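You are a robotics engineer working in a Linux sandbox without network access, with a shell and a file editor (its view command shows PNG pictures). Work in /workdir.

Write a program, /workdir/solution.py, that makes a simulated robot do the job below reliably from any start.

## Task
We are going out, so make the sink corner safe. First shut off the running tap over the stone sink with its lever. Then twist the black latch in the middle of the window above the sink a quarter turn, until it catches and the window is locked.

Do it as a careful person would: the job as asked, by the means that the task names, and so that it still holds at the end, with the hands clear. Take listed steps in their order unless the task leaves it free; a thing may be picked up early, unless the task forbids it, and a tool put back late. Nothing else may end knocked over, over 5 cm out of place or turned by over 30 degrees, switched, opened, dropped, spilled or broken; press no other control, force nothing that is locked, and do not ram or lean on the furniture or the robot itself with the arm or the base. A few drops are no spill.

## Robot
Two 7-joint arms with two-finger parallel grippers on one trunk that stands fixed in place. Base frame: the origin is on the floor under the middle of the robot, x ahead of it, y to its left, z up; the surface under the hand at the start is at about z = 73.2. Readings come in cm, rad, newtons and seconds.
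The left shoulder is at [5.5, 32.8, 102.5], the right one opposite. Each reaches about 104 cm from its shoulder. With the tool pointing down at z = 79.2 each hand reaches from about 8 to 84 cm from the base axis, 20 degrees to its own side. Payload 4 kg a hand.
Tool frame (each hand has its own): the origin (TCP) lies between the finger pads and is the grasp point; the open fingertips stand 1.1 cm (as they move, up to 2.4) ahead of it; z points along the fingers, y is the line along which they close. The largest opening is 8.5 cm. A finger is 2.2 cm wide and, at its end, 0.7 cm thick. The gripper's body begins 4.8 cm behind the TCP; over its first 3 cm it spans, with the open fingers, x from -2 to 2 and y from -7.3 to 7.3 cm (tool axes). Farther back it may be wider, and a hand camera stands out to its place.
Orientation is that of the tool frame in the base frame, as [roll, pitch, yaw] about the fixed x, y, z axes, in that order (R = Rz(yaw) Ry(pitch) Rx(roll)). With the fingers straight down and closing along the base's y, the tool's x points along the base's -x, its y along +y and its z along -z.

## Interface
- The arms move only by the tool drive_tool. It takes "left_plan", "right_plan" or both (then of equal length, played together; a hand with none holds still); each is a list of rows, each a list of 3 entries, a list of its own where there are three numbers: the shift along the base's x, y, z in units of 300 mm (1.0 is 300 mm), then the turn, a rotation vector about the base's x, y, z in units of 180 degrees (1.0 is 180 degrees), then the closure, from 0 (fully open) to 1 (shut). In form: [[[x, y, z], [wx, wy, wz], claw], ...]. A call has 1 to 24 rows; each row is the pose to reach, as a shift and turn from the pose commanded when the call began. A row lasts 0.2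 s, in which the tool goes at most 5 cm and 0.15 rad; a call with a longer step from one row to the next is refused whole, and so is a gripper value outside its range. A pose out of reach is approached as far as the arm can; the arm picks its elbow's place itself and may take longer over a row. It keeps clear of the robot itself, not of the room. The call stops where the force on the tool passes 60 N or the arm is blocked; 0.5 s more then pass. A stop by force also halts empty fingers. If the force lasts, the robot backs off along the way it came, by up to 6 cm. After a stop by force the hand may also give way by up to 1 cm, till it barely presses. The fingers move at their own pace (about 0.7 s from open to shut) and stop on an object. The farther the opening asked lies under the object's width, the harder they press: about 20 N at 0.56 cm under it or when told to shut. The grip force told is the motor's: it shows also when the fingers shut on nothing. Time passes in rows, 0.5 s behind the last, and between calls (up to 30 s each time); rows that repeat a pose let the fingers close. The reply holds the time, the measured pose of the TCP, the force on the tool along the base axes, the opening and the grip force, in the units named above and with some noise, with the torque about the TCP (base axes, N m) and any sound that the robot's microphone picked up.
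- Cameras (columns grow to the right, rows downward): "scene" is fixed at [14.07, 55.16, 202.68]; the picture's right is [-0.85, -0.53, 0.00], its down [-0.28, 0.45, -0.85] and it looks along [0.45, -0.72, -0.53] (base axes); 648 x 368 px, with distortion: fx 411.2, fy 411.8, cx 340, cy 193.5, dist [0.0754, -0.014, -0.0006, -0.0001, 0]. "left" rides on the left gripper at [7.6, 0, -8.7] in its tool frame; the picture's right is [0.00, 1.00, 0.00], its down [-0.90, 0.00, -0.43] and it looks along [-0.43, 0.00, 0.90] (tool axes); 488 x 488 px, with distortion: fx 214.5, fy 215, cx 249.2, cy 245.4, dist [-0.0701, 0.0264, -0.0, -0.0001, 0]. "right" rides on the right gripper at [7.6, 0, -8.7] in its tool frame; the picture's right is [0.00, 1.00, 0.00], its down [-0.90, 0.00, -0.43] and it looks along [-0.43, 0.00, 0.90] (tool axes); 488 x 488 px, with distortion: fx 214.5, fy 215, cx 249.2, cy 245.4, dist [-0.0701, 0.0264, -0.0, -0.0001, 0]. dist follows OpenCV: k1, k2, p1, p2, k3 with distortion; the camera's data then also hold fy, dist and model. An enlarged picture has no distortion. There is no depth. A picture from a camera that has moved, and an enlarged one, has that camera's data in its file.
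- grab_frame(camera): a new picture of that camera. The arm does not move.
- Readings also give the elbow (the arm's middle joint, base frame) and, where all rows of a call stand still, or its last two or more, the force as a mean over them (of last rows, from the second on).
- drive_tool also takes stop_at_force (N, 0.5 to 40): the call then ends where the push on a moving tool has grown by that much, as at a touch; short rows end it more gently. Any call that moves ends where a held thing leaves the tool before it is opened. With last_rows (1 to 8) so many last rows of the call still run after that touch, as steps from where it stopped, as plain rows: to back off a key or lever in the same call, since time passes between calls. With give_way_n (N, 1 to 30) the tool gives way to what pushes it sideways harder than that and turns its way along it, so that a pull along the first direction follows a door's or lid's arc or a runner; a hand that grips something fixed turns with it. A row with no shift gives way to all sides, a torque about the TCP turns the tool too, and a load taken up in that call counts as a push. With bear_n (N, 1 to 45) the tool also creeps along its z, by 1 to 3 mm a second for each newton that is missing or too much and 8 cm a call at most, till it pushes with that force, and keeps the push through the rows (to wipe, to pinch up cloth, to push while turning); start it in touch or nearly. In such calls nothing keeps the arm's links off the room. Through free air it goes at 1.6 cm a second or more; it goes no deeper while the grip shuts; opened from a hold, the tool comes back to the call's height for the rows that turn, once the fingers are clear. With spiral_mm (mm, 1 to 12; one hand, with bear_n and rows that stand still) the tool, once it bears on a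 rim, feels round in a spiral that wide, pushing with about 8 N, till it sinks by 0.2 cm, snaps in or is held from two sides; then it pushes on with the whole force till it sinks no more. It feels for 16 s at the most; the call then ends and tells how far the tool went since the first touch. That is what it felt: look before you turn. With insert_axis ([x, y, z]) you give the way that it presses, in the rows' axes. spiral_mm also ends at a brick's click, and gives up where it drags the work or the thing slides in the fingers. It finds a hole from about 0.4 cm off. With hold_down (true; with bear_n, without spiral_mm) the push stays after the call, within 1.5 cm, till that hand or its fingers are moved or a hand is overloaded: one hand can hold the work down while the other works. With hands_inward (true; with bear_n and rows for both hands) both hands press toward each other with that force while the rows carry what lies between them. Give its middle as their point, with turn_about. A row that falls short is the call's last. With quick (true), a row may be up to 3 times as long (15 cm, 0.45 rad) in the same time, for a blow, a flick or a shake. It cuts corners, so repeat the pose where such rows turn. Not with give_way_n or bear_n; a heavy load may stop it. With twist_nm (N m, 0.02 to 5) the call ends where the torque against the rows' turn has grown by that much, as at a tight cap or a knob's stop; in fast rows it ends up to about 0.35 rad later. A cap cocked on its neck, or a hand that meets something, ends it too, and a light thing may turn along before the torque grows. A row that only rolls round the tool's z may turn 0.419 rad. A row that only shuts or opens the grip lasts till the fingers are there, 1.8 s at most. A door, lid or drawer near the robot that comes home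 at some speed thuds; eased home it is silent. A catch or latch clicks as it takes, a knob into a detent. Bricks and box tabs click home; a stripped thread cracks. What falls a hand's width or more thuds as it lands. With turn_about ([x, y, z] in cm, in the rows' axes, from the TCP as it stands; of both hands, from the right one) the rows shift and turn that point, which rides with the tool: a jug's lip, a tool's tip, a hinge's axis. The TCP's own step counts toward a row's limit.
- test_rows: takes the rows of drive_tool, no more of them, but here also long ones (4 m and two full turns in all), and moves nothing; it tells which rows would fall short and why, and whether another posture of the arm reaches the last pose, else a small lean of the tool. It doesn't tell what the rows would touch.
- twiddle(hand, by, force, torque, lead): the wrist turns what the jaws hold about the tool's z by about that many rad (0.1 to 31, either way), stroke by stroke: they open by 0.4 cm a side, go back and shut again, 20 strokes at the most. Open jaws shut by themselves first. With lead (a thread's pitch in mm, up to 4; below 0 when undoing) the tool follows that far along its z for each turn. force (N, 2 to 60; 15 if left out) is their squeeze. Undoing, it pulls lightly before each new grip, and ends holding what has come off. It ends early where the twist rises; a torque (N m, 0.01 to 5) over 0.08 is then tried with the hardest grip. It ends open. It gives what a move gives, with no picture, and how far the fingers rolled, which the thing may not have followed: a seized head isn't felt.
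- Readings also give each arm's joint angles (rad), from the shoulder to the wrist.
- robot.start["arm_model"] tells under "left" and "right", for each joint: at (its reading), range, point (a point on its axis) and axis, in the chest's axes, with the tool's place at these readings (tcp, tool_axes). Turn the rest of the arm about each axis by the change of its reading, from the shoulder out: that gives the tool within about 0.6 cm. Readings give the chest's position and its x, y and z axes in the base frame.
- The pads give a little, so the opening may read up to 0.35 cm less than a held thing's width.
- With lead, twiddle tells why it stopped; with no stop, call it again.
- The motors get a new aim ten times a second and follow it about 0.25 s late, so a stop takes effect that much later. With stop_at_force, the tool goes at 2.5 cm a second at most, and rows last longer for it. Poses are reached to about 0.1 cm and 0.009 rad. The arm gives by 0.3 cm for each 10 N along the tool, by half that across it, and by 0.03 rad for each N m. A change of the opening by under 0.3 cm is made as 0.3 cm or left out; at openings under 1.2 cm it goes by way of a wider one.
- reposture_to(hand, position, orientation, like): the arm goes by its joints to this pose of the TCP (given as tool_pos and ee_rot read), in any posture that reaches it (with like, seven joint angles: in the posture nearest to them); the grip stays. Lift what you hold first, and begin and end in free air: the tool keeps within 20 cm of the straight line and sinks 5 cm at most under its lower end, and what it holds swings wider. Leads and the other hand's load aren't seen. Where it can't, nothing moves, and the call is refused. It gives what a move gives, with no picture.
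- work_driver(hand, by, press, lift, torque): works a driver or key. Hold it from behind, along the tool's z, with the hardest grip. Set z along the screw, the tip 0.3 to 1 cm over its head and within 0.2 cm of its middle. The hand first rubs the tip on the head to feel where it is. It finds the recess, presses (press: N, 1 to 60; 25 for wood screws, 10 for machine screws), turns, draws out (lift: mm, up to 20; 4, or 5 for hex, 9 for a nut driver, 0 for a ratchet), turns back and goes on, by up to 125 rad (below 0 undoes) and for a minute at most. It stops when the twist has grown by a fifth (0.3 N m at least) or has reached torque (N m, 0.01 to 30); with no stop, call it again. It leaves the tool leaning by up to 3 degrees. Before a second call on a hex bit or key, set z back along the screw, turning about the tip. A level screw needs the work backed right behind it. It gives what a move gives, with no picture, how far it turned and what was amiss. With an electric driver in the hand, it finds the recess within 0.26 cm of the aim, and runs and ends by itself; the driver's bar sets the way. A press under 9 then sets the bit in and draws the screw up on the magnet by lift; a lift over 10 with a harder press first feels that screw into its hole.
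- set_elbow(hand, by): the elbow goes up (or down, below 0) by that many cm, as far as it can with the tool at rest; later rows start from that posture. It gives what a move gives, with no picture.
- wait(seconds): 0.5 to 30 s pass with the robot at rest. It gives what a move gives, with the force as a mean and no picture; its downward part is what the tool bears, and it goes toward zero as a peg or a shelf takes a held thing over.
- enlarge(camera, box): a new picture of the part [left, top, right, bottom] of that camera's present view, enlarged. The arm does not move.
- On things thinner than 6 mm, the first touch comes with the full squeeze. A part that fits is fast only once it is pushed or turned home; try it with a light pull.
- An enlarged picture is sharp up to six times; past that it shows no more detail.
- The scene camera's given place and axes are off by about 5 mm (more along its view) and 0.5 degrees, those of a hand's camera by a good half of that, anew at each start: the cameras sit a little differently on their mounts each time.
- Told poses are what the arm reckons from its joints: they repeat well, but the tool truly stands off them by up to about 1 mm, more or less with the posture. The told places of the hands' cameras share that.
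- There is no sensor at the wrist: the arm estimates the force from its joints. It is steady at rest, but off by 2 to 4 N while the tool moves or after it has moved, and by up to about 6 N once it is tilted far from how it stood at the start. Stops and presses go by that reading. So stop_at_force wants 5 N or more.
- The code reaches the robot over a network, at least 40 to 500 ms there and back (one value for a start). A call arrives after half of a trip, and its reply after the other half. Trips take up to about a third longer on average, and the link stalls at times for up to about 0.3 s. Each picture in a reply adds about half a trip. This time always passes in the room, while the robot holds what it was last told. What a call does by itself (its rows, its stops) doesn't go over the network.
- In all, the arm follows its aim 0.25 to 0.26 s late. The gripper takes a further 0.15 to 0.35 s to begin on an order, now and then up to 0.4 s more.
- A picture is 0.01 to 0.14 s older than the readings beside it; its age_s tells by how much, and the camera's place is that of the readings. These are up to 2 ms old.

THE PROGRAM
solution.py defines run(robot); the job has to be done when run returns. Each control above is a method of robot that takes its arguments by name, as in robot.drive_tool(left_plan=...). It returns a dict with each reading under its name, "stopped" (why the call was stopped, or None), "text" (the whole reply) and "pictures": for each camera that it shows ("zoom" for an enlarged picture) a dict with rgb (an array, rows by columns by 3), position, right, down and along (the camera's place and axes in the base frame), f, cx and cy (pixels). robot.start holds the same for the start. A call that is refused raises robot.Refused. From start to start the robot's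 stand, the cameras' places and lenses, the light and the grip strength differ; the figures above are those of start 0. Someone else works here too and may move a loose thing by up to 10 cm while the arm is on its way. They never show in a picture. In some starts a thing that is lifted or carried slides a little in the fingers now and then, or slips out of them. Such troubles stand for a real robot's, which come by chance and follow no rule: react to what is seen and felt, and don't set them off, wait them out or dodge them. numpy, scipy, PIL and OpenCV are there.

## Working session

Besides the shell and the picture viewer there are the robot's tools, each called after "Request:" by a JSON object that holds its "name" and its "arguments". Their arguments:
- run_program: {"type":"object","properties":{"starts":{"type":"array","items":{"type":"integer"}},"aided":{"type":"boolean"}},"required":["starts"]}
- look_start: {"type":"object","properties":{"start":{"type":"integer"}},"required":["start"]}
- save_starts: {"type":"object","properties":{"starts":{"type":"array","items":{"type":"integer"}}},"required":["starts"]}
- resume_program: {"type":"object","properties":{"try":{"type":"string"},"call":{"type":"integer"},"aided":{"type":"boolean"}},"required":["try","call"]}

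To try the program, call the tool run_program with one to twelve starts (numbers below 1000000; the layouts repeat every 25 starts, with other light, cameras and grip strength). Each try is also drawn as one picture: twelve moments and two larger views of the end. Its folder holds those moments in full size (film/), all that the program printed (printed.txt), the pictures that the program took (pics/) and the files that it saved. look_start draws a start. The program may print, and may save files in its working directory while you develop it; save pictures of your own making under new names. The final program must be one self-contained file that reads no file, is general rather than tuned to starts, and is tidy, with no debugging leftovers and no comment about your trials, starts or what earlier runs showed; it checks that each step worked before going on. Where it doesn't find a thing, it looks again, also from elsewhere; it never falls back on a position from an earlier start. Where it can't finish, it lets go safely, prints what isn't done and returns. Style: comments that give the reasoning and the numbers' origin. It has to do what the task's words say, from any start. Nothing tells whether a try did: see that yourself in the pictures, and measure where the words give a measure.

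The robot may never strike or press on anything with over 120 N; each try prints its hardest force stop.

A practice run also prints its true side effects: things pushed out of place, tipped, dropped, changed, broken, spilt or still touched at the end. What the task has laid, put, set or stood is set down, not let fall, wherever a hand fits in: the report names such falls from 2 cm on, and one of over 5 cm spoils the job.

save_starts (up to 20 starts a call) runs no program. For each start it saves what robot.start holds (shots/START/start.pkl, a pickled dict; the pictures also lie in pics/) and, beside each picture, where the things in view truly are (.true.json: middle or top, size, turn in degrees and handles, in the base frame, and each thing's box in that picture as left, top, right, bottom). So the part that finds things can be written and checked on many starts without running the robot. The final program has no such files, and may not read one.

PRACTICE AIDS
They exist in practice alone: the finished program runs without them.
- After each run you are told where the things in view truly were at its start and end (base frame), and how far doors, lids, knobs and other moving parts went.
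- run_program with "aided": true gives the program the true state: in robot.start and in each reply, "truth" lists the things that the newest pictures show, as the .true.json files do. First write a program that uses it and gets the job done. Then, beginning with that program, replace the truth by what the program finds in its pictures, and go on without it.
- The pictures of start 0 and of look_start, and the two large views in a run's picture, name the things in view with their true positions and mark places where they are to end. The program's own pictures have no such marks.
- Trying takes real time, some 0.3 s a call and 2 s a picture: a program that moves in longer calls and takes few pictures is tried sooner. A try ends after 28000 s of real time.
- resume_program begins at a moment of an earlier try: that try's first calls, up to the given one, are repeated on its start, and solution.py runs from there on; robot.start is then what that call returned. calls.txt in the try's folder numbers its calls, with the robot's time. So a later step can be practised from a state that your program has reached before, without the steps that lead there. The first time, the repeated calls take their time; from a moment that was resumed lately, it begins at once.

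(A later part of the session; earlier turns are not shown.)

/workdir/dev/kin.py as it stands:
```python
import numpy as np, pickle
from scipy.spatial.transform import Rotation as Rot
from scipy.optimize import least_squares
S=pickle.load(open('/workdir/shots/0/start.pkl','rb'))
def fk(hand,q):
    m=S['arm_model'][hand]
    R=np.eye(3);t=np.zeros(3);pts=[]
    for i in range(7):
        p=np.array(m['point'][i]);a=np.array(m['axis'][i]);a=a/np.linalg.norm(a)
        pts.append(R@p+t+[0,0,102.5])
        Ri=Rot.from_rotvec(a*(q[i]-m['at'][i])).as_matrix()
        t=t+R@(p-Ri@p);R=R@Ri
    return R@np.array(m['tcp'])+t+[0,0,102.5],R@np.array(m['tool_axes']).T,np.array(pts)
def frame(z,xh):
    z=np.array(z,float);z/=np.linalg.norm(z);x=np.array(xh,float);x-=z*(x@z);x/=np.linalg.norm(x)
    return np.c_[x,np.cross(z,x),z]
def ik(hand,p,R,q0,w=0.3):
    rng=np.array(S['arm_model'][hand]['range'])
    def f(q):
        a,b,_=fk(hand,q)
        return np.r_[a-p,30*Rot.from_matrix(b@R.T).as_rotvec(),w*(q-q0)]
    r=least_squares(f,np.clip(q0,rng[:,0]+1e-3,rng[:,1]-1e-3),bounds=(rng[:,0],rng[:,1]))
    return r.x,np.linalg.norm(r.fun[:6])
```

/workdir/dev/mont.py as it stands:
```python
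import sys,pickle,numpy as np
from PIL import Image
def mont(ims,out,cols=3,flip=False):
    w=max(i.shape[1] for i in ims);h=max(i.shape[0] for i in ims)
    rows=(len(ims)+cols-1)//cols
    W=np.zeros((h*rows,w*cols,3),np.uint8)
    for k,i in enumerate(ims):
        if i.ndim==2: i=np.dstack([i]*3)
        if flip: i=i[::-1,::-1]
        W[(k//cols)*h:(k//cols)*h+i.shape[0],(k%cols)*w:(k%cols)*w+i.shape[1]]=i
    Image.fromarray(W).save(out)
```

```bash
cd /workdir; cat > solution.py <<'EOF'
import numpy as np, pickle
from scipy.spatial.transform import Rotation as Rot
def aim(yaw,pitch,roll=0):
    # tool z at yaw (left +), pitch (up +); roll 0: camera below, -90: camera on the right
    R0=np.array([[0,0,1],[0,1,0],[-1,0,0.]])
    return Rot.from_euler('ZYX',[yaw,-pitch,roll],degrees=True).as_matrix()@R0
class A:
    def __init__(s,robot): s.r=robot; s.last=robot.start; s.log={}; s.claw=0
    def pose(s,h='right'): return np.array(s.last[h+'_tool_pos']),Rot.from_euler('xyz',s.last[h+'_ee_rot']).as_matrix()
    def go(s,p,R,claw=None,step=4,turn=0.13,hold=0,**kw):
        h='right'
        if claw is not None: s.claw=claw
        p0,R0=s.pose(h); d=np.array(p)-p0; w=Rot.from_matrix(R@R0.T).as_rotvec()
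        n=int(max(np.linalg.norm(d)/step,np.linalg.norm(w)/turn,0))+1
        rows=[[list(d*min(k,n)/n/30),list(w*min(k,n)/n/np.pi),s.claw] for k in range(1,n+1+hold)]
        s.last=L=s.r.drive_tool(**{h+'_plan':rows},**kw)
        print('go',np.round(p,1),'->',L[h+'_tool_pos'],'q',L[h+'_joint angles'],'el',L[h+'_elbow'],'F',L['right_wrist_force'],L['right_ft_torque'],'w',L['right_width'],L['stopped'],[ (k,v) for k,v in L.items() if not k.startswith(('left','right','chest','text','pictures','truth','stopped'))])
    def shot(s,name,target=None,half=60):
        h='right'
        r=s.r.grab_frame(camera=h); pic=r['pictures'][h]; s.log[name]=pic
        if target is not None:
            d=np.array(target)-pic['position']; u=pic['cx']+pic['f']*(d@pic['right'])/(d@pic['along']); v=pic['cy']+pic['f']*(d@pic['down'])/(d@pic['along'])
            r=s.r.enlarge(camera=h,box=[int(u-half),int(v-half),int(u+half),int(v+half)]); s.log[name+'z']=r['pictures']['zoom']
        print(name,[(t['name'],t.get('now')) for t in r['truth']])
def run(robot):
    a=A(robot); T={t['name']:t for t in robot.start['truth']}
    hub=np.array(T['tap lever']['pivot']); hub[1]=T['tap lever']['handles'][0][1]
    lat=np.array(T['sink window latch']['handles'][0])
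    a.log['truth']=T
    a.go([37,-34,126],aim(15,-35)); a.shot('A',hub+[-8,6,8],110)
    a.go([37,-14,126],aim(0,-35)); a.shot('B',hub+[-8,6,8],110)
    a.go(hub+[-24,-16,24],aim(25,-40))
    a.go(hub+[-12,-16,16],aim(50,-40)); a.shot('C',hub+[0,2,4],70)
    a.go(hub+[-16,-7,16],aim(20,-40)); a.shot('D',hub+[0,2,4],70)
    R=aim(20,-35,-90); z=R[:,2]
    def tip(ang): 
        ang=np.radians(ang); return hub+8.3*np.array([-np.sin(ang),0,np.cos(ang)])-[0.55,0,0]-2.4*z+0.7*R[:,1]*np.sign(-R[2,1])
    a.go(tip(20)-[2,0,0]-4*z,R,claw=1); a.shot('E',hub+[0,2,4],110)
    a.go(tip(20)-[1,0,0],R,step=1.5); a.shot('F')
    for ang in [18,14,10,6,2,0,-2,-4,-6]:
        a.go(tip(ang),R,step=0.15,hold=2,stop_at_force=14); a.shot('push%d'%ang)
        if a.last['stopped']: break
    print(a.last['text'])
    a.go(tip(20)-[2,0,0]-4*z,R,step=2)
    a.go(hub+[-16,-7,16],aim(20,-40),claw=0); a.shot('D2',hub+[0,2,4],70)
    a.go(hub+[-12,-16,16],aim(50,-40)); a.shot('C2',hub+[0,2,4],70)
    a.go(hub+[-24,-16,24],aim(25,-40))
    a.go([37,-34,126],aim(15,-35)); a.shot('A2',hub+[-8,6,8],110)
    a.go([38,-32,152],aim(15,0)); a.shot('G',lat,60)
    a.go([38,-10,152],aim(0,0)); a.shot('H',lat,60)
    a.go(lat+[-14,-8,2],aim(0,0)); a.shot('I',lat+[1,1,0],80)
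    a.go(lat+[-14,8,2],aim(0,0)); a.shot('J',lat+[1,1,0],80)
    a.go(lat+[-12,0,0],aim(0,0,-90)); a.shot('K',lat+[1,1,0],90)
    a.go(lat+[-6,0,0],aim(0,0,-90),claw=0.45); a.shot('L')
    a.go(lat+[-1.1,0,0],aim(0,0,-90),step=0.5,stop_at_force=10); a.shot('M')
    a.go(lat+[-1.1,0,0],aim(0,0,-90),claw=1,hold=4); a.shot('N')
    for ang in [20,40,60,75,85,90,93,96,100]:
        a.go(lat+[-1.1,0,0],aim(0,0,-90-ang),turn=0.05,hold=2,twist_nm=1.2); a.shot('turn%d'%ang)
        print(a.last['text'].split('right_elbow')[1])
        if a.last['stopped']: break
    p,R=a.pose()
    a.go(p,R,claw=0.55,hold=3)
    a.go(lat+[-12,0,0],R,step=1.5)
    a.go(lat+[-12,0,0],R,claw=0,hold=3); a.shot('O',lat+[1,1,0],90)
    a.go(lat+[-12,0,0],aim(0,0,-90)); a.shot('K2',lat+[1,1,0],90)
    a.go(lat+[-14,8,2],aim(0,0)); a.shot('J2',lat+[1,1,0],80)
    pickle.dump(a.log,open('log.pkl','wb'))
EOF
python - <<'EOF'
import sys; sys.path.insert(0,'/workdir/dev'); sys.path.insert(0,'/workdir')
from kin import *
from solution import aim
np.set_printoptions(precision=2,suppress=True)
print(aim(0,0),aim(0,0,-90),aim(20,-35,-90))
for dy in (0,-10):
  q=np.array(S['arm_model']['right']['at']); hub=np.array([66,-13.5+dy,93.2]); lat=np.array([67.5,-10+dy,159])
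  for p,R in [([37,-34,126],aim(15,-35)),([37,-14,126],aim(0,-35)),(hub+[-24,-16,24],aim(25,-40)),(hub+[-12,-16,16],aim(50,-40)),(hub+[-16,-7,16],aim(20,-40)),(hub+[-10,-2,11],aim(20,-35,-90)),([37,-34,126],aim(15,-35)),([38,-32,152],aim(15,0)),([38,-10,152],aim(0,0)),(lat+[-14,-8,2],aim(0,0)),(lat+[-14,8,2],aim(0,0)),(lat+[-1,0,0],aim(0,0,-90))]:
    q,e=ik('right',np.array(p),R,q,0.05); print(p,q,round(e,2),fk('right',q)[2][3])
EOF
```

```text
[[ 0.  0.  1.]
 [ 0.  1.  0.]
 [-1.  0.  0.]] [[ 0.  0.  1.]
 [-1.  0.  0.]
 [-0. -1.  0.]] [[ 0.34 -0.54  0.77]
 [-0.94 -0.2   0.28]
 [-0.   -0.82 -0.57]]
[37, -34, 126] [-1.63 -0.57 -0.24  1.94 -1.11  1.76 -1.67] 0.0 [  6.73 -10.23 137.88]
[37, -14, 126] [-1.59 -1.15 -0.17  1.82 -1.24  1.89 -2.43] 0.0 [  6.02   5.41 119.68]
[ 42.  -29.5 117.2] [-1.67 -0.54 -0.58  2.07 -1.16  1.57 -1.53] 0.0 [  7.48 -10.94 138.3 ]
[ 54.  -29.5 109.2] [-2.61 -0.71 -1.48  1.84 -1.46  1.91 -1.06] 0.0 [ 29.68 -17.94 133.88]
[ 50.  -20.5 109.2] [-1.97 -1.05 -0.81  2.18 -1.59  1.77 -1.67] 0.0 [ 19.45   1.12 123.13]
[ 56.  -15.5 104.2] [-2.11 -1.44 -0.8   2.21 -2.02  1.98 -0.34] 0.0 [ 26.94   3.18 107.34]
[37, -34, 126] [-2.02 -0.63 -0.31  1.93 -1.19  2.04 -1.54] 0.0 [ 16.38 -10.26 136.35]
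[38, -32, 152] [-1.79 -0.54 -0.11  1.67 -1.79  1.89 -2.04] 0.0 [ 10.12 -11.68 138.54]
[38, -10, 152] [-1.75 -1.04  0.1   1.49 -1.74  1.75 -2.72] 0.0 [ 11.87   2.85 123.72]
[ 53.5 -18.  161. ] [-2.07 -0.79 -0.26  1.11 -1.92  1.5  -2.77] 0.0 [ 19.83  -6.31 131.95]
[ 53.5  -2.  161. ] [-1.79 -0.85 -0.41  0.88 -1.56  1.25 -3.05] 1.48 [ 12.38  -1.89 130.11]
[ 66.5 -10.  159. ] [-2.16 -0.84 -0.57  0.79 -1.79  1.18 -1.45] 0.0 [ 22.87  -6.45 130.45]
[37, -34, 126] [-1.63 -0.57 -0.24  1.94 -1.11  1.76 -1.67] 0.0 [  6.73 -10.23 137.88]
[37, -14, 126] [-1.59 -1.15 -0.17  1.82 -1.24  1.89 -2.43] 0.0 [  6.02   5.41 119.68]
[ 42.  -39.5 117.2] [-1.48 -0.23 -0.46  1.98 -1.    1.37 -1.47] 0.0 [  4.48 -23.22 143.4 ]
[ 54.  -39.5 109.2] [-1.04  0.36 -0.53  1.7  -0.78  1.12 -1.37] 0.0 [ 12.72 -45.73 142.04]
[ 50.  -30.5 109.2] [-1.01 -0.14 -0.64  2.18 -1.15  0.65 -1.64] 0.0 [  2.16 -28.18 144.13]
[ 56.  -25.5 104.2] [-0.4   0.12 -0.39  2.26 -2.04  0.31  0.74] 0.0 [ 10.1  -35.39 144.31]
[37, -34, 126] [ 0.46 -0.68  0.34  1.95 -3.05 -0.89  0.15] 0.0 [-17.38 -45.3  135.25]
[38, -32, 152] [ 0.49 -0.7   0.23  1.67 -3.05 -0.58  0.08] 0.0 [-17.5  -46.16 134.83]
[38, -10, 152] [-0.54 -0.68 -0.72  1.47 -3.05 -0.68 -0.5 ] 0.0 [-17.41 -19.92 134.93]
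[ 53.5 -28.  161. ] [-0.26 -0.22 -0.32  1.19 -3.05 -0.6  -0.14] 0.0 [ -3.36 -31.11 143.48]
[ 53.5 -12.  161. ] [-1.13 -0.34 -1.21  1.   -3.05 -0.72 -0.38] 0.0 [ -1.08 -20.29 142.  ]
[ 66.5 -20.  159. ] [-2.02 -0.2  -2.06  0.96 -3.05 -0.53  1.32] 0.0 [  8.48 -24.51 143.66]
```

```bash
cd /workdir; python - <<'EOF'
s=open('solution.py').read()
s=s.replace("""    a.go(lat+[-14,-8,2],aim(0,0)); a.shot('I',lat+[1,1,0],80)
    a.go(lat+[-14,8,2],aim(0,0)); a.shot('J',lat+[1,1,0],80)
""","""    a.go(lat+[-14,-4,0],aim(0,0,-20)); a.shot('I',lat+[1,1,0],80)
    a.go(lat+[-13,0,0],aim(0,0,-180)); a.shot('I2',lat+[1,1,0],80)
    a.go(lat+[-14,12,-3],aim(0,0,-90)); a.shot('J',lat+[1,1,0],80)
""").replace("""    a.go(lat+[-14,8,2],aim(0,0)); a.shot('J2',lat+[1,1,0],80)
""","""    a.go(lat+[-14,12,-3],aim(0,0,-90)); a.shot('J2',lat+[1,1,0],80)
""")
open('solution.py','w').write(s)
EOF
```

```text
(no output)
```

Request:
{"name": "run_program", "arguments": {"starts": [0], "aided": true}}

```text
start 0: the program ran to its end; ended at 127 s after 100 calls; force stops 0; side effects: none; picture: runs/003_start0/film.png
truly, at the start (base frame, cm): tap lever middle [65.3, -13.0, 95.0], turned to 20.0 degrees (shut 0.0, open 40.0); sink window latch middle [69.1, -9.9, 160.2], turned to 90.0 degrees (shut 0.0, open 90.0); mixer tap spout middle [58.2, -7.0, 115.2], turned to 0.0 degrees (shut 0.0, open 60.0); sponge middle [66.5, -41.0, 89.8]
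truly, at the end (base frame, cm): tap lever middle [66.0, -13.0, 95.1], turned to -0.0 degrees (shut 0.0, open 40.0); sink window latch middle [69.1, -8.8, 158.9], turned to 0.0 degrees (shut 0.0, open 90.0); sink window lower locking rod middle [71.4, -8.5, 150.6], slid to 0.0 (shut -0.1, open 2.8); mixer tap spout middle [58.2, -7.0, 115.2], turned to 0.0 degrees (shut 0.0, open 60.0)
truly, parts that move: tap lever turns from 0 (shut) to 40 (open) degrees: 20 at the start, -0 to 20 on the way, -0 at the end; sink window latch turns from 0 (shut) to 90 (open) degrees: 90 at the start, -0 to 90 on the way, 0 at the end; mixer tap spout turns from 0 (shut) to 60 (open) degrees: 0 at the start, 0 to 0 on the way, 0 at the end; sink window lower locking rod slides from -1 (shut) to 28 (open) mm: 26 at the start, -0 to 26 on the way, 0 at the end
2, -3.316]
chest position: [0.03, 0.0, 102.5]
chest axes: [[1.0, 0.0, -0.0003], [0.0, 1.0, 0.0], [0.0003, 0.0, 1.0]]
go [ 66.4 -10.  159. ] -> [66.42, -9.96, 159.07] q [-2.265, -0.881, -0.361, 0.792, -2.03, 1.299, 0.176] el [26.4, -7.59, 129.09] F [-2.0, 2.0, -10.2] [0.61, -0.02, 0.21] w 1.84 None [('t', 107.8)]
turn96 [('tap lever', -0.0), ('sink window latch', -0.0), ('sink window lower locking rod', -0.0), ('mixer tap spout', 0.0)]
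: [26.4, -7.59, 129.09]
right joints allow a turn about the tool's z of: [3.316, -3.316]
chest position: [0.03, 0.01, 102.5]
chest axes: [[1.0, 0.0, -0.0003], [0.0, 1.0, -0.0001], [0.0003, 0.0001, 1.0]]
go [ 66.4 -10.  159. ] -> [66.41, -9.96, 159.11] q [-2.264, -0.887, -0.356, 0.798, -2.033, 1.295, 0.243] el [26.51, -7.5, 128.89] F [0.6, 3.3, -8.3] [0.69, -0.09, 0.14] w 2.0 None [('t', 109.9)]
turn100 [('tap lever', -0.0), ('sink window latch', -0.0), ('sink window lower locking rod', -0.0), ('mixer tap spout', 0.0)]
: [26.51, -7.5, 128.89]
right joints allow a turn about the tool's z of: [3.316, -3.142]
chest position: [0.03, 0.01, 102.5]
chest axes: [[1.0, 0.0, -0.0003], [0.0, 1.0, -0.0001], [0.0003, 0.0001, 1.0]]
go [ 66.4 -10.  159.1] -> [66.41, -9.89, 158.98] q [-2.258, -0.899, -0.358, 0.82, -2.035, 1.288, 0.272] el [26.6, -7.1, 128.5] F [-0.4, 0.2, 1.0] [0.15, -0.01, 0.16] w 3.84 None [('t', 114.0)]
go [ 55.5 -10.  159. ] -> [55.32, -10.32, 159.35] q [-2.058, -0.899, -0.206, 1.054, -1.955, 1.473, 0.379] el [21.01, -3.59, 128.59] F [0.4, -1.3, 1.4] [0.23, 0.08, 0.34] w 3.84 None [('t', 116.4)]
go [ 55.5 -10.  159. ] -> [55.49, -9.93, 159.06] q [-2.056, -0.906, -0.202, 1.047, -1.944, 1.473, 0.372] el [20.99, -3.39, 128.41] F [0.5, -1.6, 1.0] [0.17, -0.02, 0.4] w 8.48 None [('t', 118.5)]
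O [('tap lever', -0.0), ('sink window latch', 0.0), ('sink window lower locking rod', 0.0), ('mixer tap spout', 0.0)]
go [ 55.5 -10.  159. ] -> [55.55, -10.09, 158.94] q [-1.955, -0.878, -0.323, 1.052, -1.798, 1.368, -1.33] el [17.68, -2.71, 129.19] F [0.6, -1.0, 0.6] [0.09, -0.02, 0.2] w 8.48 None [('t', 123.0)]
K2 [('tap lever', -0.0), ('sink window latch', 0.0), ('sink window lower locking rod', 0.0), ('mixer tap spout', 0.0)]
go [ 53.5   2.  156. ] -> [53.48, 2.08, 155.99] q [-1.868, -0.998, -0.222, 0.911, -1.726, 1.372, -1.609] el [15.81, 1.0, 125.21] F [0.7, -0.8, 0.7] [0.08, -0.05, 0.21] w 8.48 None [('t', 125.7)]
J2 [('tap lever', -0.0), ('sink window latch', 0.0), ('sink window lower locking rod', 0.0), ('mixer tap spout', 0.0)]
```

```bash
cd /workdir; grep -v -e '^chest' -e '^left' -e '^right' -e '^: ' runs/003_start0/printed.txt | sed -e "s/('mixer tap spout', 0.0)//; s/('sponge', None)//; s/sink window //g" | cut -c1-260; python -c "
import sys; sys.path.insert(0,'dev')
from mont import *
L=pickle.load(open('runs/003_start0/log.pkl','rb'))
print(list(L))
mont([L[k]['rgb'] for k in ['A','Az','B','Bz','Cz','Dz','E','F','push-4' if 'push-4' in L else 'push-2','D2z','C2z','A2z']],'m.png',cols=4,flip=True)
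mont([L[k]['rgb'] for k in ['G','H','Iz','I2z','Jz','Kz','L','N','turn90','Oz','K2z','J2z']],'m2.png',cols=4,flip=True)
"
```

```text
go [ 37 -34 126] -> [36.97, -34.11, 126.0] q [-1.169, -0.527, -0.099, 1.934, -0.976, 1.477, -1.84] el [-2.8, -13.68, 138.79] F [-0.5, -1.0, -2.2] [0.26, -0.37, -0.01] w 8.51 None [('t', 2.3)]
A [('tap lever', 20.0), ('latch', 90.0), ]
go [ 37 -14 126] -> [37.04, -13.81, 125.93] q [-1.532, -1.145, -0.209, 1.819, -1.21, 1.82, -2.463] el [3.91, 5.3, 119.7] F [-0.3, -1.0, -0.6] [0.04, -0.26, 0.21] w 8.51 None [('t', 5.9)]
B [('tap lever', 20.0), ('latch', 90.0), , ('lower locking rod', 2.6)]
go [ 42.  -29.5 117.2] -> [41.99, -29.57, 117.2] q [-1.573, -0.504, -0.559, 2.077, -1.141, 1.503, -1.546] el [5.39, -12.41, 139.2] F [-1.0, -0.2, -0.9] [0.14, -0.22, 0.01] w 8.51 None [('t', 8.7)]
go [ 54.  -29.5 109.2] -> [53.97, -29.52, 109.23] q [-1.246, 0.377, -1.091, 1.84, -0.627, 0.799, -1.639] el [9.9, -47.4, 141.8] F [-1.8, -0.4, -0.3] [0.1, -0.39, -0.08] w 8.51 None [('t', 10.6)]
C [('tap lever', 20.0), ('latch', 90.0), , ]
go [ 50.  -20.5 109.2] -> [50.01, -20.57, 109.24] q [-1.333, -0.408, -1.073, 2.173, -1.307, 0.742, -1.791] el [1.11, -16.51, 140.89] F [-0.3, -1.2, -0.5] [0.17, -0.09, 0.12] w 8.51 None [('t', 13.4)]
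D [('tap lever', 20.0), ('latch', 90.0), , ]
go [ 55.3 -15.4 104.1] -> [55.27, -15.31, 104.09] q [-1.717, -0.534, -1.559, 2.217, -1.857, 0.728, 0.15] el [7.99, -11.12, 138.41] F [-0.4, -1.2, -0.3] [0.12, -0.13, 0.2] w 0.0 None [('t', 17.7)]
E [('tap lever', 20.0), ('latch', 90.0), , ]
go [ 59.4 -14.3 101.8] -> [59.46, -14.35, 101.82] q [-1.899, -0.658, -1.695, 2.145, -1.965, 0.817, 0.168] el [13.28, -7.8, 135.41] F [-0.2, -0.5, -0.6] [0.06, -0.23, 0.07] w 0.0 None [('t', 20.2)]
F [('tap lever', 20.0), ('latch', 90.0), , ]
go [ 60.7 -14.3 101.9] -> [60.44, -14.33, 101.83] q [-1.925, -0.665, -1.717, 2.117, -1.96, 0.81, 0.159] el [14.0, -7.71, 135.2] F [-5.2, -2.4, -2.2] [0.13, -0.32, 0.19] w 0.0 None [('t', 23.7)]
push18 [('tap lever', 19.6), ('latch', 90.0), , ]
go [ 61.2 -14.3 102.1] -> [61.26, -14.35, 102.13] q [-1.951, -0.667, -1.731, 2.087, -1.939, 0.817, 0.131] el [14.73, -7.9, 135.2] F [-4.5, -1.2, 0.1] [-0.08, -0.08, 0.12] w 0.0 None [('t', 26.6)]
push14 [('tap lever', 14.2), ('latch', 90.0), , ]
go [ 61.8 -14.3 102.2] -> [61.77, -14.31, 102.25] q [-1.951, -0.675, -1.733, 2.073, -1.937, 0.803, 0.115] el [14.79, -7.59, 134.89] F [-5.7, -2.3, 0.6] [-0.02, -0.12, 0.16] w 0.0 None [('t', 29.0)]
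push10 [('tap lever', 10.9), ('latch', 90.0), , ]
go [ 62.4 -14.3 102.3] -> [62.35, -14.35, 102.25] q [-1.976, -0.682, -1.744, 2.059, -1.937, 0.82, 0.117] el [15.5, -7.59, 134.7] F [-7.3, -2.7, 1.6] [0.04, -0.38, 0.09] w 0.0 None [('t', 31.5)]
push6 [('tap lever', 7.4), ('latch', 90.0), , ]
go [ 62.9 -14.3 102.3] -> [62.88, -14.35, 102.29] q [-1.99, -0.686, -1.752, 2.035, -1.915, 0.815, 0.089] el [15.79, -7.71, 134.59] F [-6.7, -2.1, 1.0] [0.02, -0.33, 0.07] w 0.0 None [('t', 34.0)]
push2 [('tap lever', 3.9), ('latch', 90.0), , ]
go [ 63.2 -14.3 102.3] -> [63.32, -14.34, 102.31] q [-1.997, -0.695, -1.756, 2.032, -1.934, 0.82, 0.096] el [16.2, -7.49, 134.38] F [-5.3, -2.0, 0.9] [-0.04, -0.27, -0.01] w 0.0 None [('t', 36.2)]
push0 [('tap lever', 1.3), ('latch', 90.0), , ]
go [ 63.5 -14.3 102.3] -> [63.48, -14.34, 102.33] q [-2.007, -0.693, -1.761, 2.018, -1.909, 0.822, 0.08] el [16.4, -7.6, 134.4] F [-6.6, -2.7, 0.6] [-0.04, -0.24, -0.02] w 0.0 None [('t', 38.3)]
push-2 [('tap lever', 0.2), ('latch', 90.0), , ]
go [ 63.8 -14.3 102.3] -> [63.51, -14.34, 102.32] q [-2.009, -0.698, -1.761, 2.023, -1.927, 0.829, 0.093] el [16.49, -7.58, 134.3] F [-14.3, -4.0, 1.8] [0.02, -0.29, 0.01] w 0.0 None [('t', 40.6)]
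push-4 [('tap lever', -0.0), ('latch', 90.0), , ]
go [ 64.1 -14.3 102.3] -> [63.49, -14.35, 102.32] q [-2.007, -0.698, -1.758, 2.025, -1.925, 0.831, 0.091] el [16.49, -7.48, 134.29] F [-5.3, -1.9, 0.7] [0.07, -0.24, -0.01] w 0.0 stopped in row 5 (right hand): the force on the tool changed by as much as was as
push-6 [('tap lever', -0.0), ('latch', 90.0), , ]
t: 42.9
stopped in row 5 (right hand): the force on the tool changed by as much as was asked; the commanded pose now lies on the row's line, as far along as the tool got
go [ 55.3 -15.4 104.1] -> [55.37, -15.41, 103.96] q [-1.728, -0.546, -1.557, 2.222, -1.876, 0.75, 0.166] el [8.41, -10.7, 138.1] F [-1.0, 0.0, -0.6] [0.11, -0.27, -0.06] w 0.0 None [('t', 45.1)]
go [ 50.  -20.5 109.2] -> [50.0, -20.5, 109.34] q [-1.316, -0.389, -1.07, 2.169, -1.295, 0.728, -1.799] el [0.99, -17.29, 141.2] F [0.6, -0.2, -1.2] [0.1, -0.12, 0.0] w 8.51 None [('t', 48.5)]
D2 [('tap lever', -0.0), ('latch', 90.0), , ]
go [ 54.  -29.5 109.2] -> [54.03, -29.44, 109.15] q [-1.23, 0.377, -1.073, 1.836, -0.635, 0.805, -1.625] el [10.2, -47.4, 141.81] F [0.6, -0.2, -1.1] [0.22, -0.19, -0.08] w 8.51 None [('t', 51.3)]
C2 [('tap lever', -0.0), ('latch', 90.0), , ]
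go [ 42.  -29.5 117.2] -> [42.07, -29.47, 117.14] q [-1.548, -0.511, -0.55, 2.082, -1.14, 1.478, -1.566] el [4.88, -12.12, 139.0] F [-0.6, 0.9, -1.4] [0.05, -0.31, -0.15] w 8.51 None [('t', 54.1)]
go [ 37 -34 126] -> [36.9, -34.03, 126.05] q [-1.553, -0.559, -0.216, 1.93, -1.084, 1.71, -1.703] el [5.03, -10.58, 138.1] F [-1.7, -1.0, -1.1] [0.12, -0.3, 0.03] w 8.51 None [('t', 55.6)]
A2 [('tap lever', -0.0), ('latch', 90.0), ]
go [ 38 -32 152] -> [38.03, -32.12, 151.96] q [-1.403, -0.524, -0.026, 1.662, -1.609, 1.634, -2.0] el [1.9, -12.3, 138.9] F [0.7, -1.1, -1.2] [0.16, -0.4, 0.17] w 8.51 None [('t', 58.7)]
G [('tap lever', -0.0), ('latch', 90.0), ('lower locking rod', 2.6)]
go [ 38 -10 152] -> [37.99, -11.43, 151.98] q [-1.55, -1.026, -0.045, 1.524, -1.567, 1.52, -2.646] el [4.7, 2.98, 124.29] F [0.1, -0.2, -0.4] [0.13, -0.19, 0.21] w 8.51 None [('t', 61.6)]
H [('tap lever', -0.0), ('latch', 90.0), ('lower locking rod', 2.6), ]
go [ 53.5 -14.  159. ] -> [53.54, -14.07, 159.04] q [-1.878, -0.827, -0.361, 1.138, -1.717, 1.347, -2.423] el [14.91, -3.11, 130.8] F [0.9, -1.6, -0.2] [0.04, -0.16, 0.34] w 8.51 None [('t', 64.3)]
I [('tap lever', -0.0), ('latch', 90.0), ('lower locking rod', 2.6), ]
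go [ 54.5 -10.  159. ] -> [54.5, -9.98, 158.96] q [-2.0, -0.888, -0.236, 1.056, -1.883, 1.457, 0.227] el [19.1, -3.01, 128.9] F [0.6, -0.7, 0.4] [0.08, -0.06, 0.07] w 8.51 None [('t', 70.5)]
I2 [('tap lever', -0.0), ('latch', 90.0), ('lower locking rod', 2.6), ]
go [ 53.5   2.  156. ] -> [53.5, 2.01, 156.02] q [-1.868, -0.993, -0.225, 0.913, -1.733, 1.374, -1.611] el [15.8, 1.0, 125.29] F [0.2, -1.4, 0.4] [0.07, -0.1, 0.35] w 8.51 None [('t', 74.9)]
J [('tap lever', -0.0), ('latch', 90.0), ('lower locking rod', 2.6), ]
go [ 55.5 -10.  159. ] -> [55.43, -10.03, 159.0] q [-1.957, -0.878, -0.318, 1.051, -1.801, 1.372, -1.332] el [17.7, -2.7, 129.2] F [-0.4, 0.2, -0.6] [0.06, -0.2, 0.05] w 8.51 None [('t', 77.4)]
K [('tap lever', -0.0), ('latch', 90.0), ('lower locking rod', 2.6), ]
go [ 61.5 -10.  159. ] -> [61.56, -10.02, 159.05] q [-2.086, -0.867, -0.417, 0.922, -1.845, 1.292, -1.393] el [21.4, -4.6, 129.5] F [1.0, -1.1, 1.0] [0.12, 0.01, 0.25] w 4.72 None [('t', 80.1)]
L [('tap lever', -0.0), ('latch', 90.0), ('lower locking rod', 2.6), ]
go [ 66.4 -10.  159. ] -> [66.38, -9.98, 158.99] q [-2.187, -0.852, -0.504, 0.789, -1.857, 1.215, -1.461] el [23.91, -6.61, 130.0] F [1.2, 0.3, -0.2] [-0.04, -0.08, 0.07] w 4.72 None [('t', 83.5)]
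M [('tap lever', -0.0), ('latch', 90.0), ('lower locking rod', 2.6), ]
go [ 66.4 -10.  159. ] -> [66.43, -9.97, 158.91] q [-2.182, -0.859, -0.504, 0.805, -1.859, 1.208, -1.457] el [23.9, -6.38, 129.7] F [1.0, 0.0, -0.6] [0.09, -0.15, 0.02] w 1.6 None [('t', 85.8)]
N [('tap lever', -0.0), ('latch', 90.0), ('lower locking rod', 2.6), ]
go [ 66.4 -10.  159. ] -> [66.44, -9.97, 158.94] q [-2.199, -0.855, -0.48, 0.785, -1.881, 1.232, -1.127] el [24.3, -6.81, 129.9] F [-1.6, -1.6, -3.2] [0.13, -0.06, 0.18] w 1.6 None [('t', 89.8)]
turn20 [('tap lever', -0.0), ('latch', 70.3), ('lower locking rod', 2.03), ]
go [ 66.4 -10.  159. ] -> [66.44, -9.97, 158.94] q [-2.213, -0.862, -0.452, 0.787, -1.915, 1.248, -0.782] el [24.78, -6.89, 129.6] F [0.9, 0.3, -6.4] [0.29, 0.09, 0.13] w 1.6 None [('t', 93.0)]
turn40 [('tap lever', -0.0), ('latch', 50.1), ('lower locking rod', 1.45), ]
go [ 66.4 -10.  159. ] -> [66.41, -9.99, 158.94] q [-2.229, -0.867, -0.428, 0.796, -1.96, 1.267, -0.419] el [25.3, -7.1, 129.5] F [-0.3, -0.4, -6.2] [0.29, 0.09, 0.12] w 1.6 None [('t', 96.3)]
turn60 [('tap lever', -0.0), ('latch', 29.7), ('lower locking rod', 0.86), ]
go [ 66.4 -10.  159. ] -> [66.44, -9.99, 158.94] q [-2.244, -0.874, -0.4, 0.796, -1.993, 1.283, -0.173] el [25.8, -7.3, 129.3] F [0.5, -0.7, -7.9] [0.19, 0.42, 0.25] w 1.6 None [('t', 99.2)]
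turn75 [('tap lever', -0.0), ('latch', 15.1), ('lower locking rod', 0.44), ]
go [ 66.4 -10.  159. ] -> [66.39, -9.99, 158.94] q [-2.246, -0.88, -0.389, 0.801, -2.0, 1.285, 0.0] el [25.9, -7.2, 129.1] F [0.4, -0.7, -8.4] [0.29, 0.19, 0.24] w 1.6 None [('t', 101.6)]
turn85 [('tap lever', -0.0), ('latch', 5.0), ('lower locking rod', 0.14), ]
go [ 66.4 -10.  159. ] -> [66.41, -9.98, 158.95] q [-2.26, -0.883, -0.363, 0.796, -2.025, 1.299, 0.077] el [26.31, -7.41, 128.98] F [-0.1, 2.3, -8.6] [0.29, 0.22, 0.03] w 1.6 None [('t', 103.7)]
turn90 [('tap lever', -0.0), ('latch', -0.0), ('lower locking rod', -0.0), ]
go [ 66.4 -10.  159. ] -> [66.41, -9.98, 158.99] q [-2.262, -0.885, -0.367, 0.803, -2.033, 1.297, 0.126] el [26.39, -7.39, 129.01] F [-1.0, 2.8, -9.2] [0.62, 0.13, 0.06] w 1.68 None [('t', 105.8)]
turn93 [('tap lever', -0.0), ('latch', -0.0), ('lower locking rod', -0.0), ]
go [ 66.4 -10.  159. ] -> [66.42, -9.96, 159.07] q [-2.265, -0.881, -0.361, 0.792, -2.03, 1.299, 0.176] el [26.4, -7.59, 129.09] F [-2.0, 2.0, -10.2] [0.61, -0.02, 0.21] w 1.84 None [('t', 107.8)]
turn96 [('tap lever', -0.0), ('latch', -0.0), ('lower locking rod', -0.0), ]
go [ 66.4 -10.  159. ] -> [66.41, -9.96, 159.11] q [-2.264, -0.887, -0.356, 0.798, -2.033, 1.295, 0.243] el [26.51, -7.5, 128.89] F [0.6, 3.3, -8.3] [0.69, -0.09, 0.14] w 2.0 None [('t', 109.9)]
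turn100 [('tap lever', -0.0), ('latch', -0.0), ('lower locking rod', -0.0), ]
go [ 66.4 -10.  159.1] -> [66.41, -9.89, 158.98] q [-2.258, -0.899, -0.358, 0.82, -2.035, 1.288, 0.272] el [26.6, -7.1, 128.5] F [-0.4, 0.2, 1.0] [0.15, -0.01, 0.16] w 3.84 None [('t', 114.0)]
go [ 55.5 -10.  159. ] -> [55.32, -10.32, 159.35] q [-2.058, -0.899, -0.206, 1.054, -1.955, 1.473, 0.379] el [21.01, -3.59, 128.59] F [0.4, -1.3, 1.4] [0.23, 0.08, 0.34] w 3.84 None [('t', 116.4)]
go [ 55.5 -10.  159. ] -> [55.49, -9.93, 159.06] q [-2.056, -0.906, -0.202, 1.047, -1.944, 1.473, 0.372] el [20.99, -3.39, 128.41] F [0.5, -1.6, 1.0] [0.17, -0.02, 0.4] w 8.48 None [('t', 118.5)]
O [('tap lever', -0.0), ('latch', 0.0), ('lower locking rod', 0.0), ]
go [ 55.5 -10.  159. ] -> [55.55, -10.09, 158.94] q [-1.955, -0.878, -0.323, 1.052, -1.798, 1.368, -1.33] el [17.68, -2.71, 129.19] F [0.6, -1.0, 0.6] [0.09, -0.02, 0.2] w 8.48 None [('t', 123.0)]
K2 [('tap lever', -0.0), ('latch', 0.0), ('lower locking rod', 0.0), ]
go [ 53.5   2.  156. ] -> [53.48, 2.08, 155.99] q [-1.868, -0.998, -0.222, 0.911, -1.726, 1.372, -1.609] el [15.81, 1.0, 125.21] F [0.7, -0.8, 0.7] [0.08, -0.05, 0.21] w 8.48 None [('t', 125.7)]
J2 [('tap lever', -0.0), ('latch', 0.0), ('lower locking rod', 0.0), ]
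['truth', 'A', 'Az', 'B', 'Bz', 'C', 'Cz', 'D', 'Dz', 'E', 'Ez', 'F', 'push18', 'push14', 'push10', 'push6', 'push2', 'push0', 'push-2', 'push-4', 'push-6', 'D2', 'D2z', 'C2', 'C2z', 'A2', 'A2z', 'G', 'Gz', 'H', 'Hz', 'I', 'Iz', 'I2', 'I2z', 'J', 'Jz', 'K', 'Kz', 'L', 'M', 'N', 'turn20', 'turn40', 'turn60', 'turn75', 'turn85', 'turn90', 'turn93', 'turn96', 'turn100', 'O', 'Oz', 'K2', 'K2z', 'J2', 'J2z']
```

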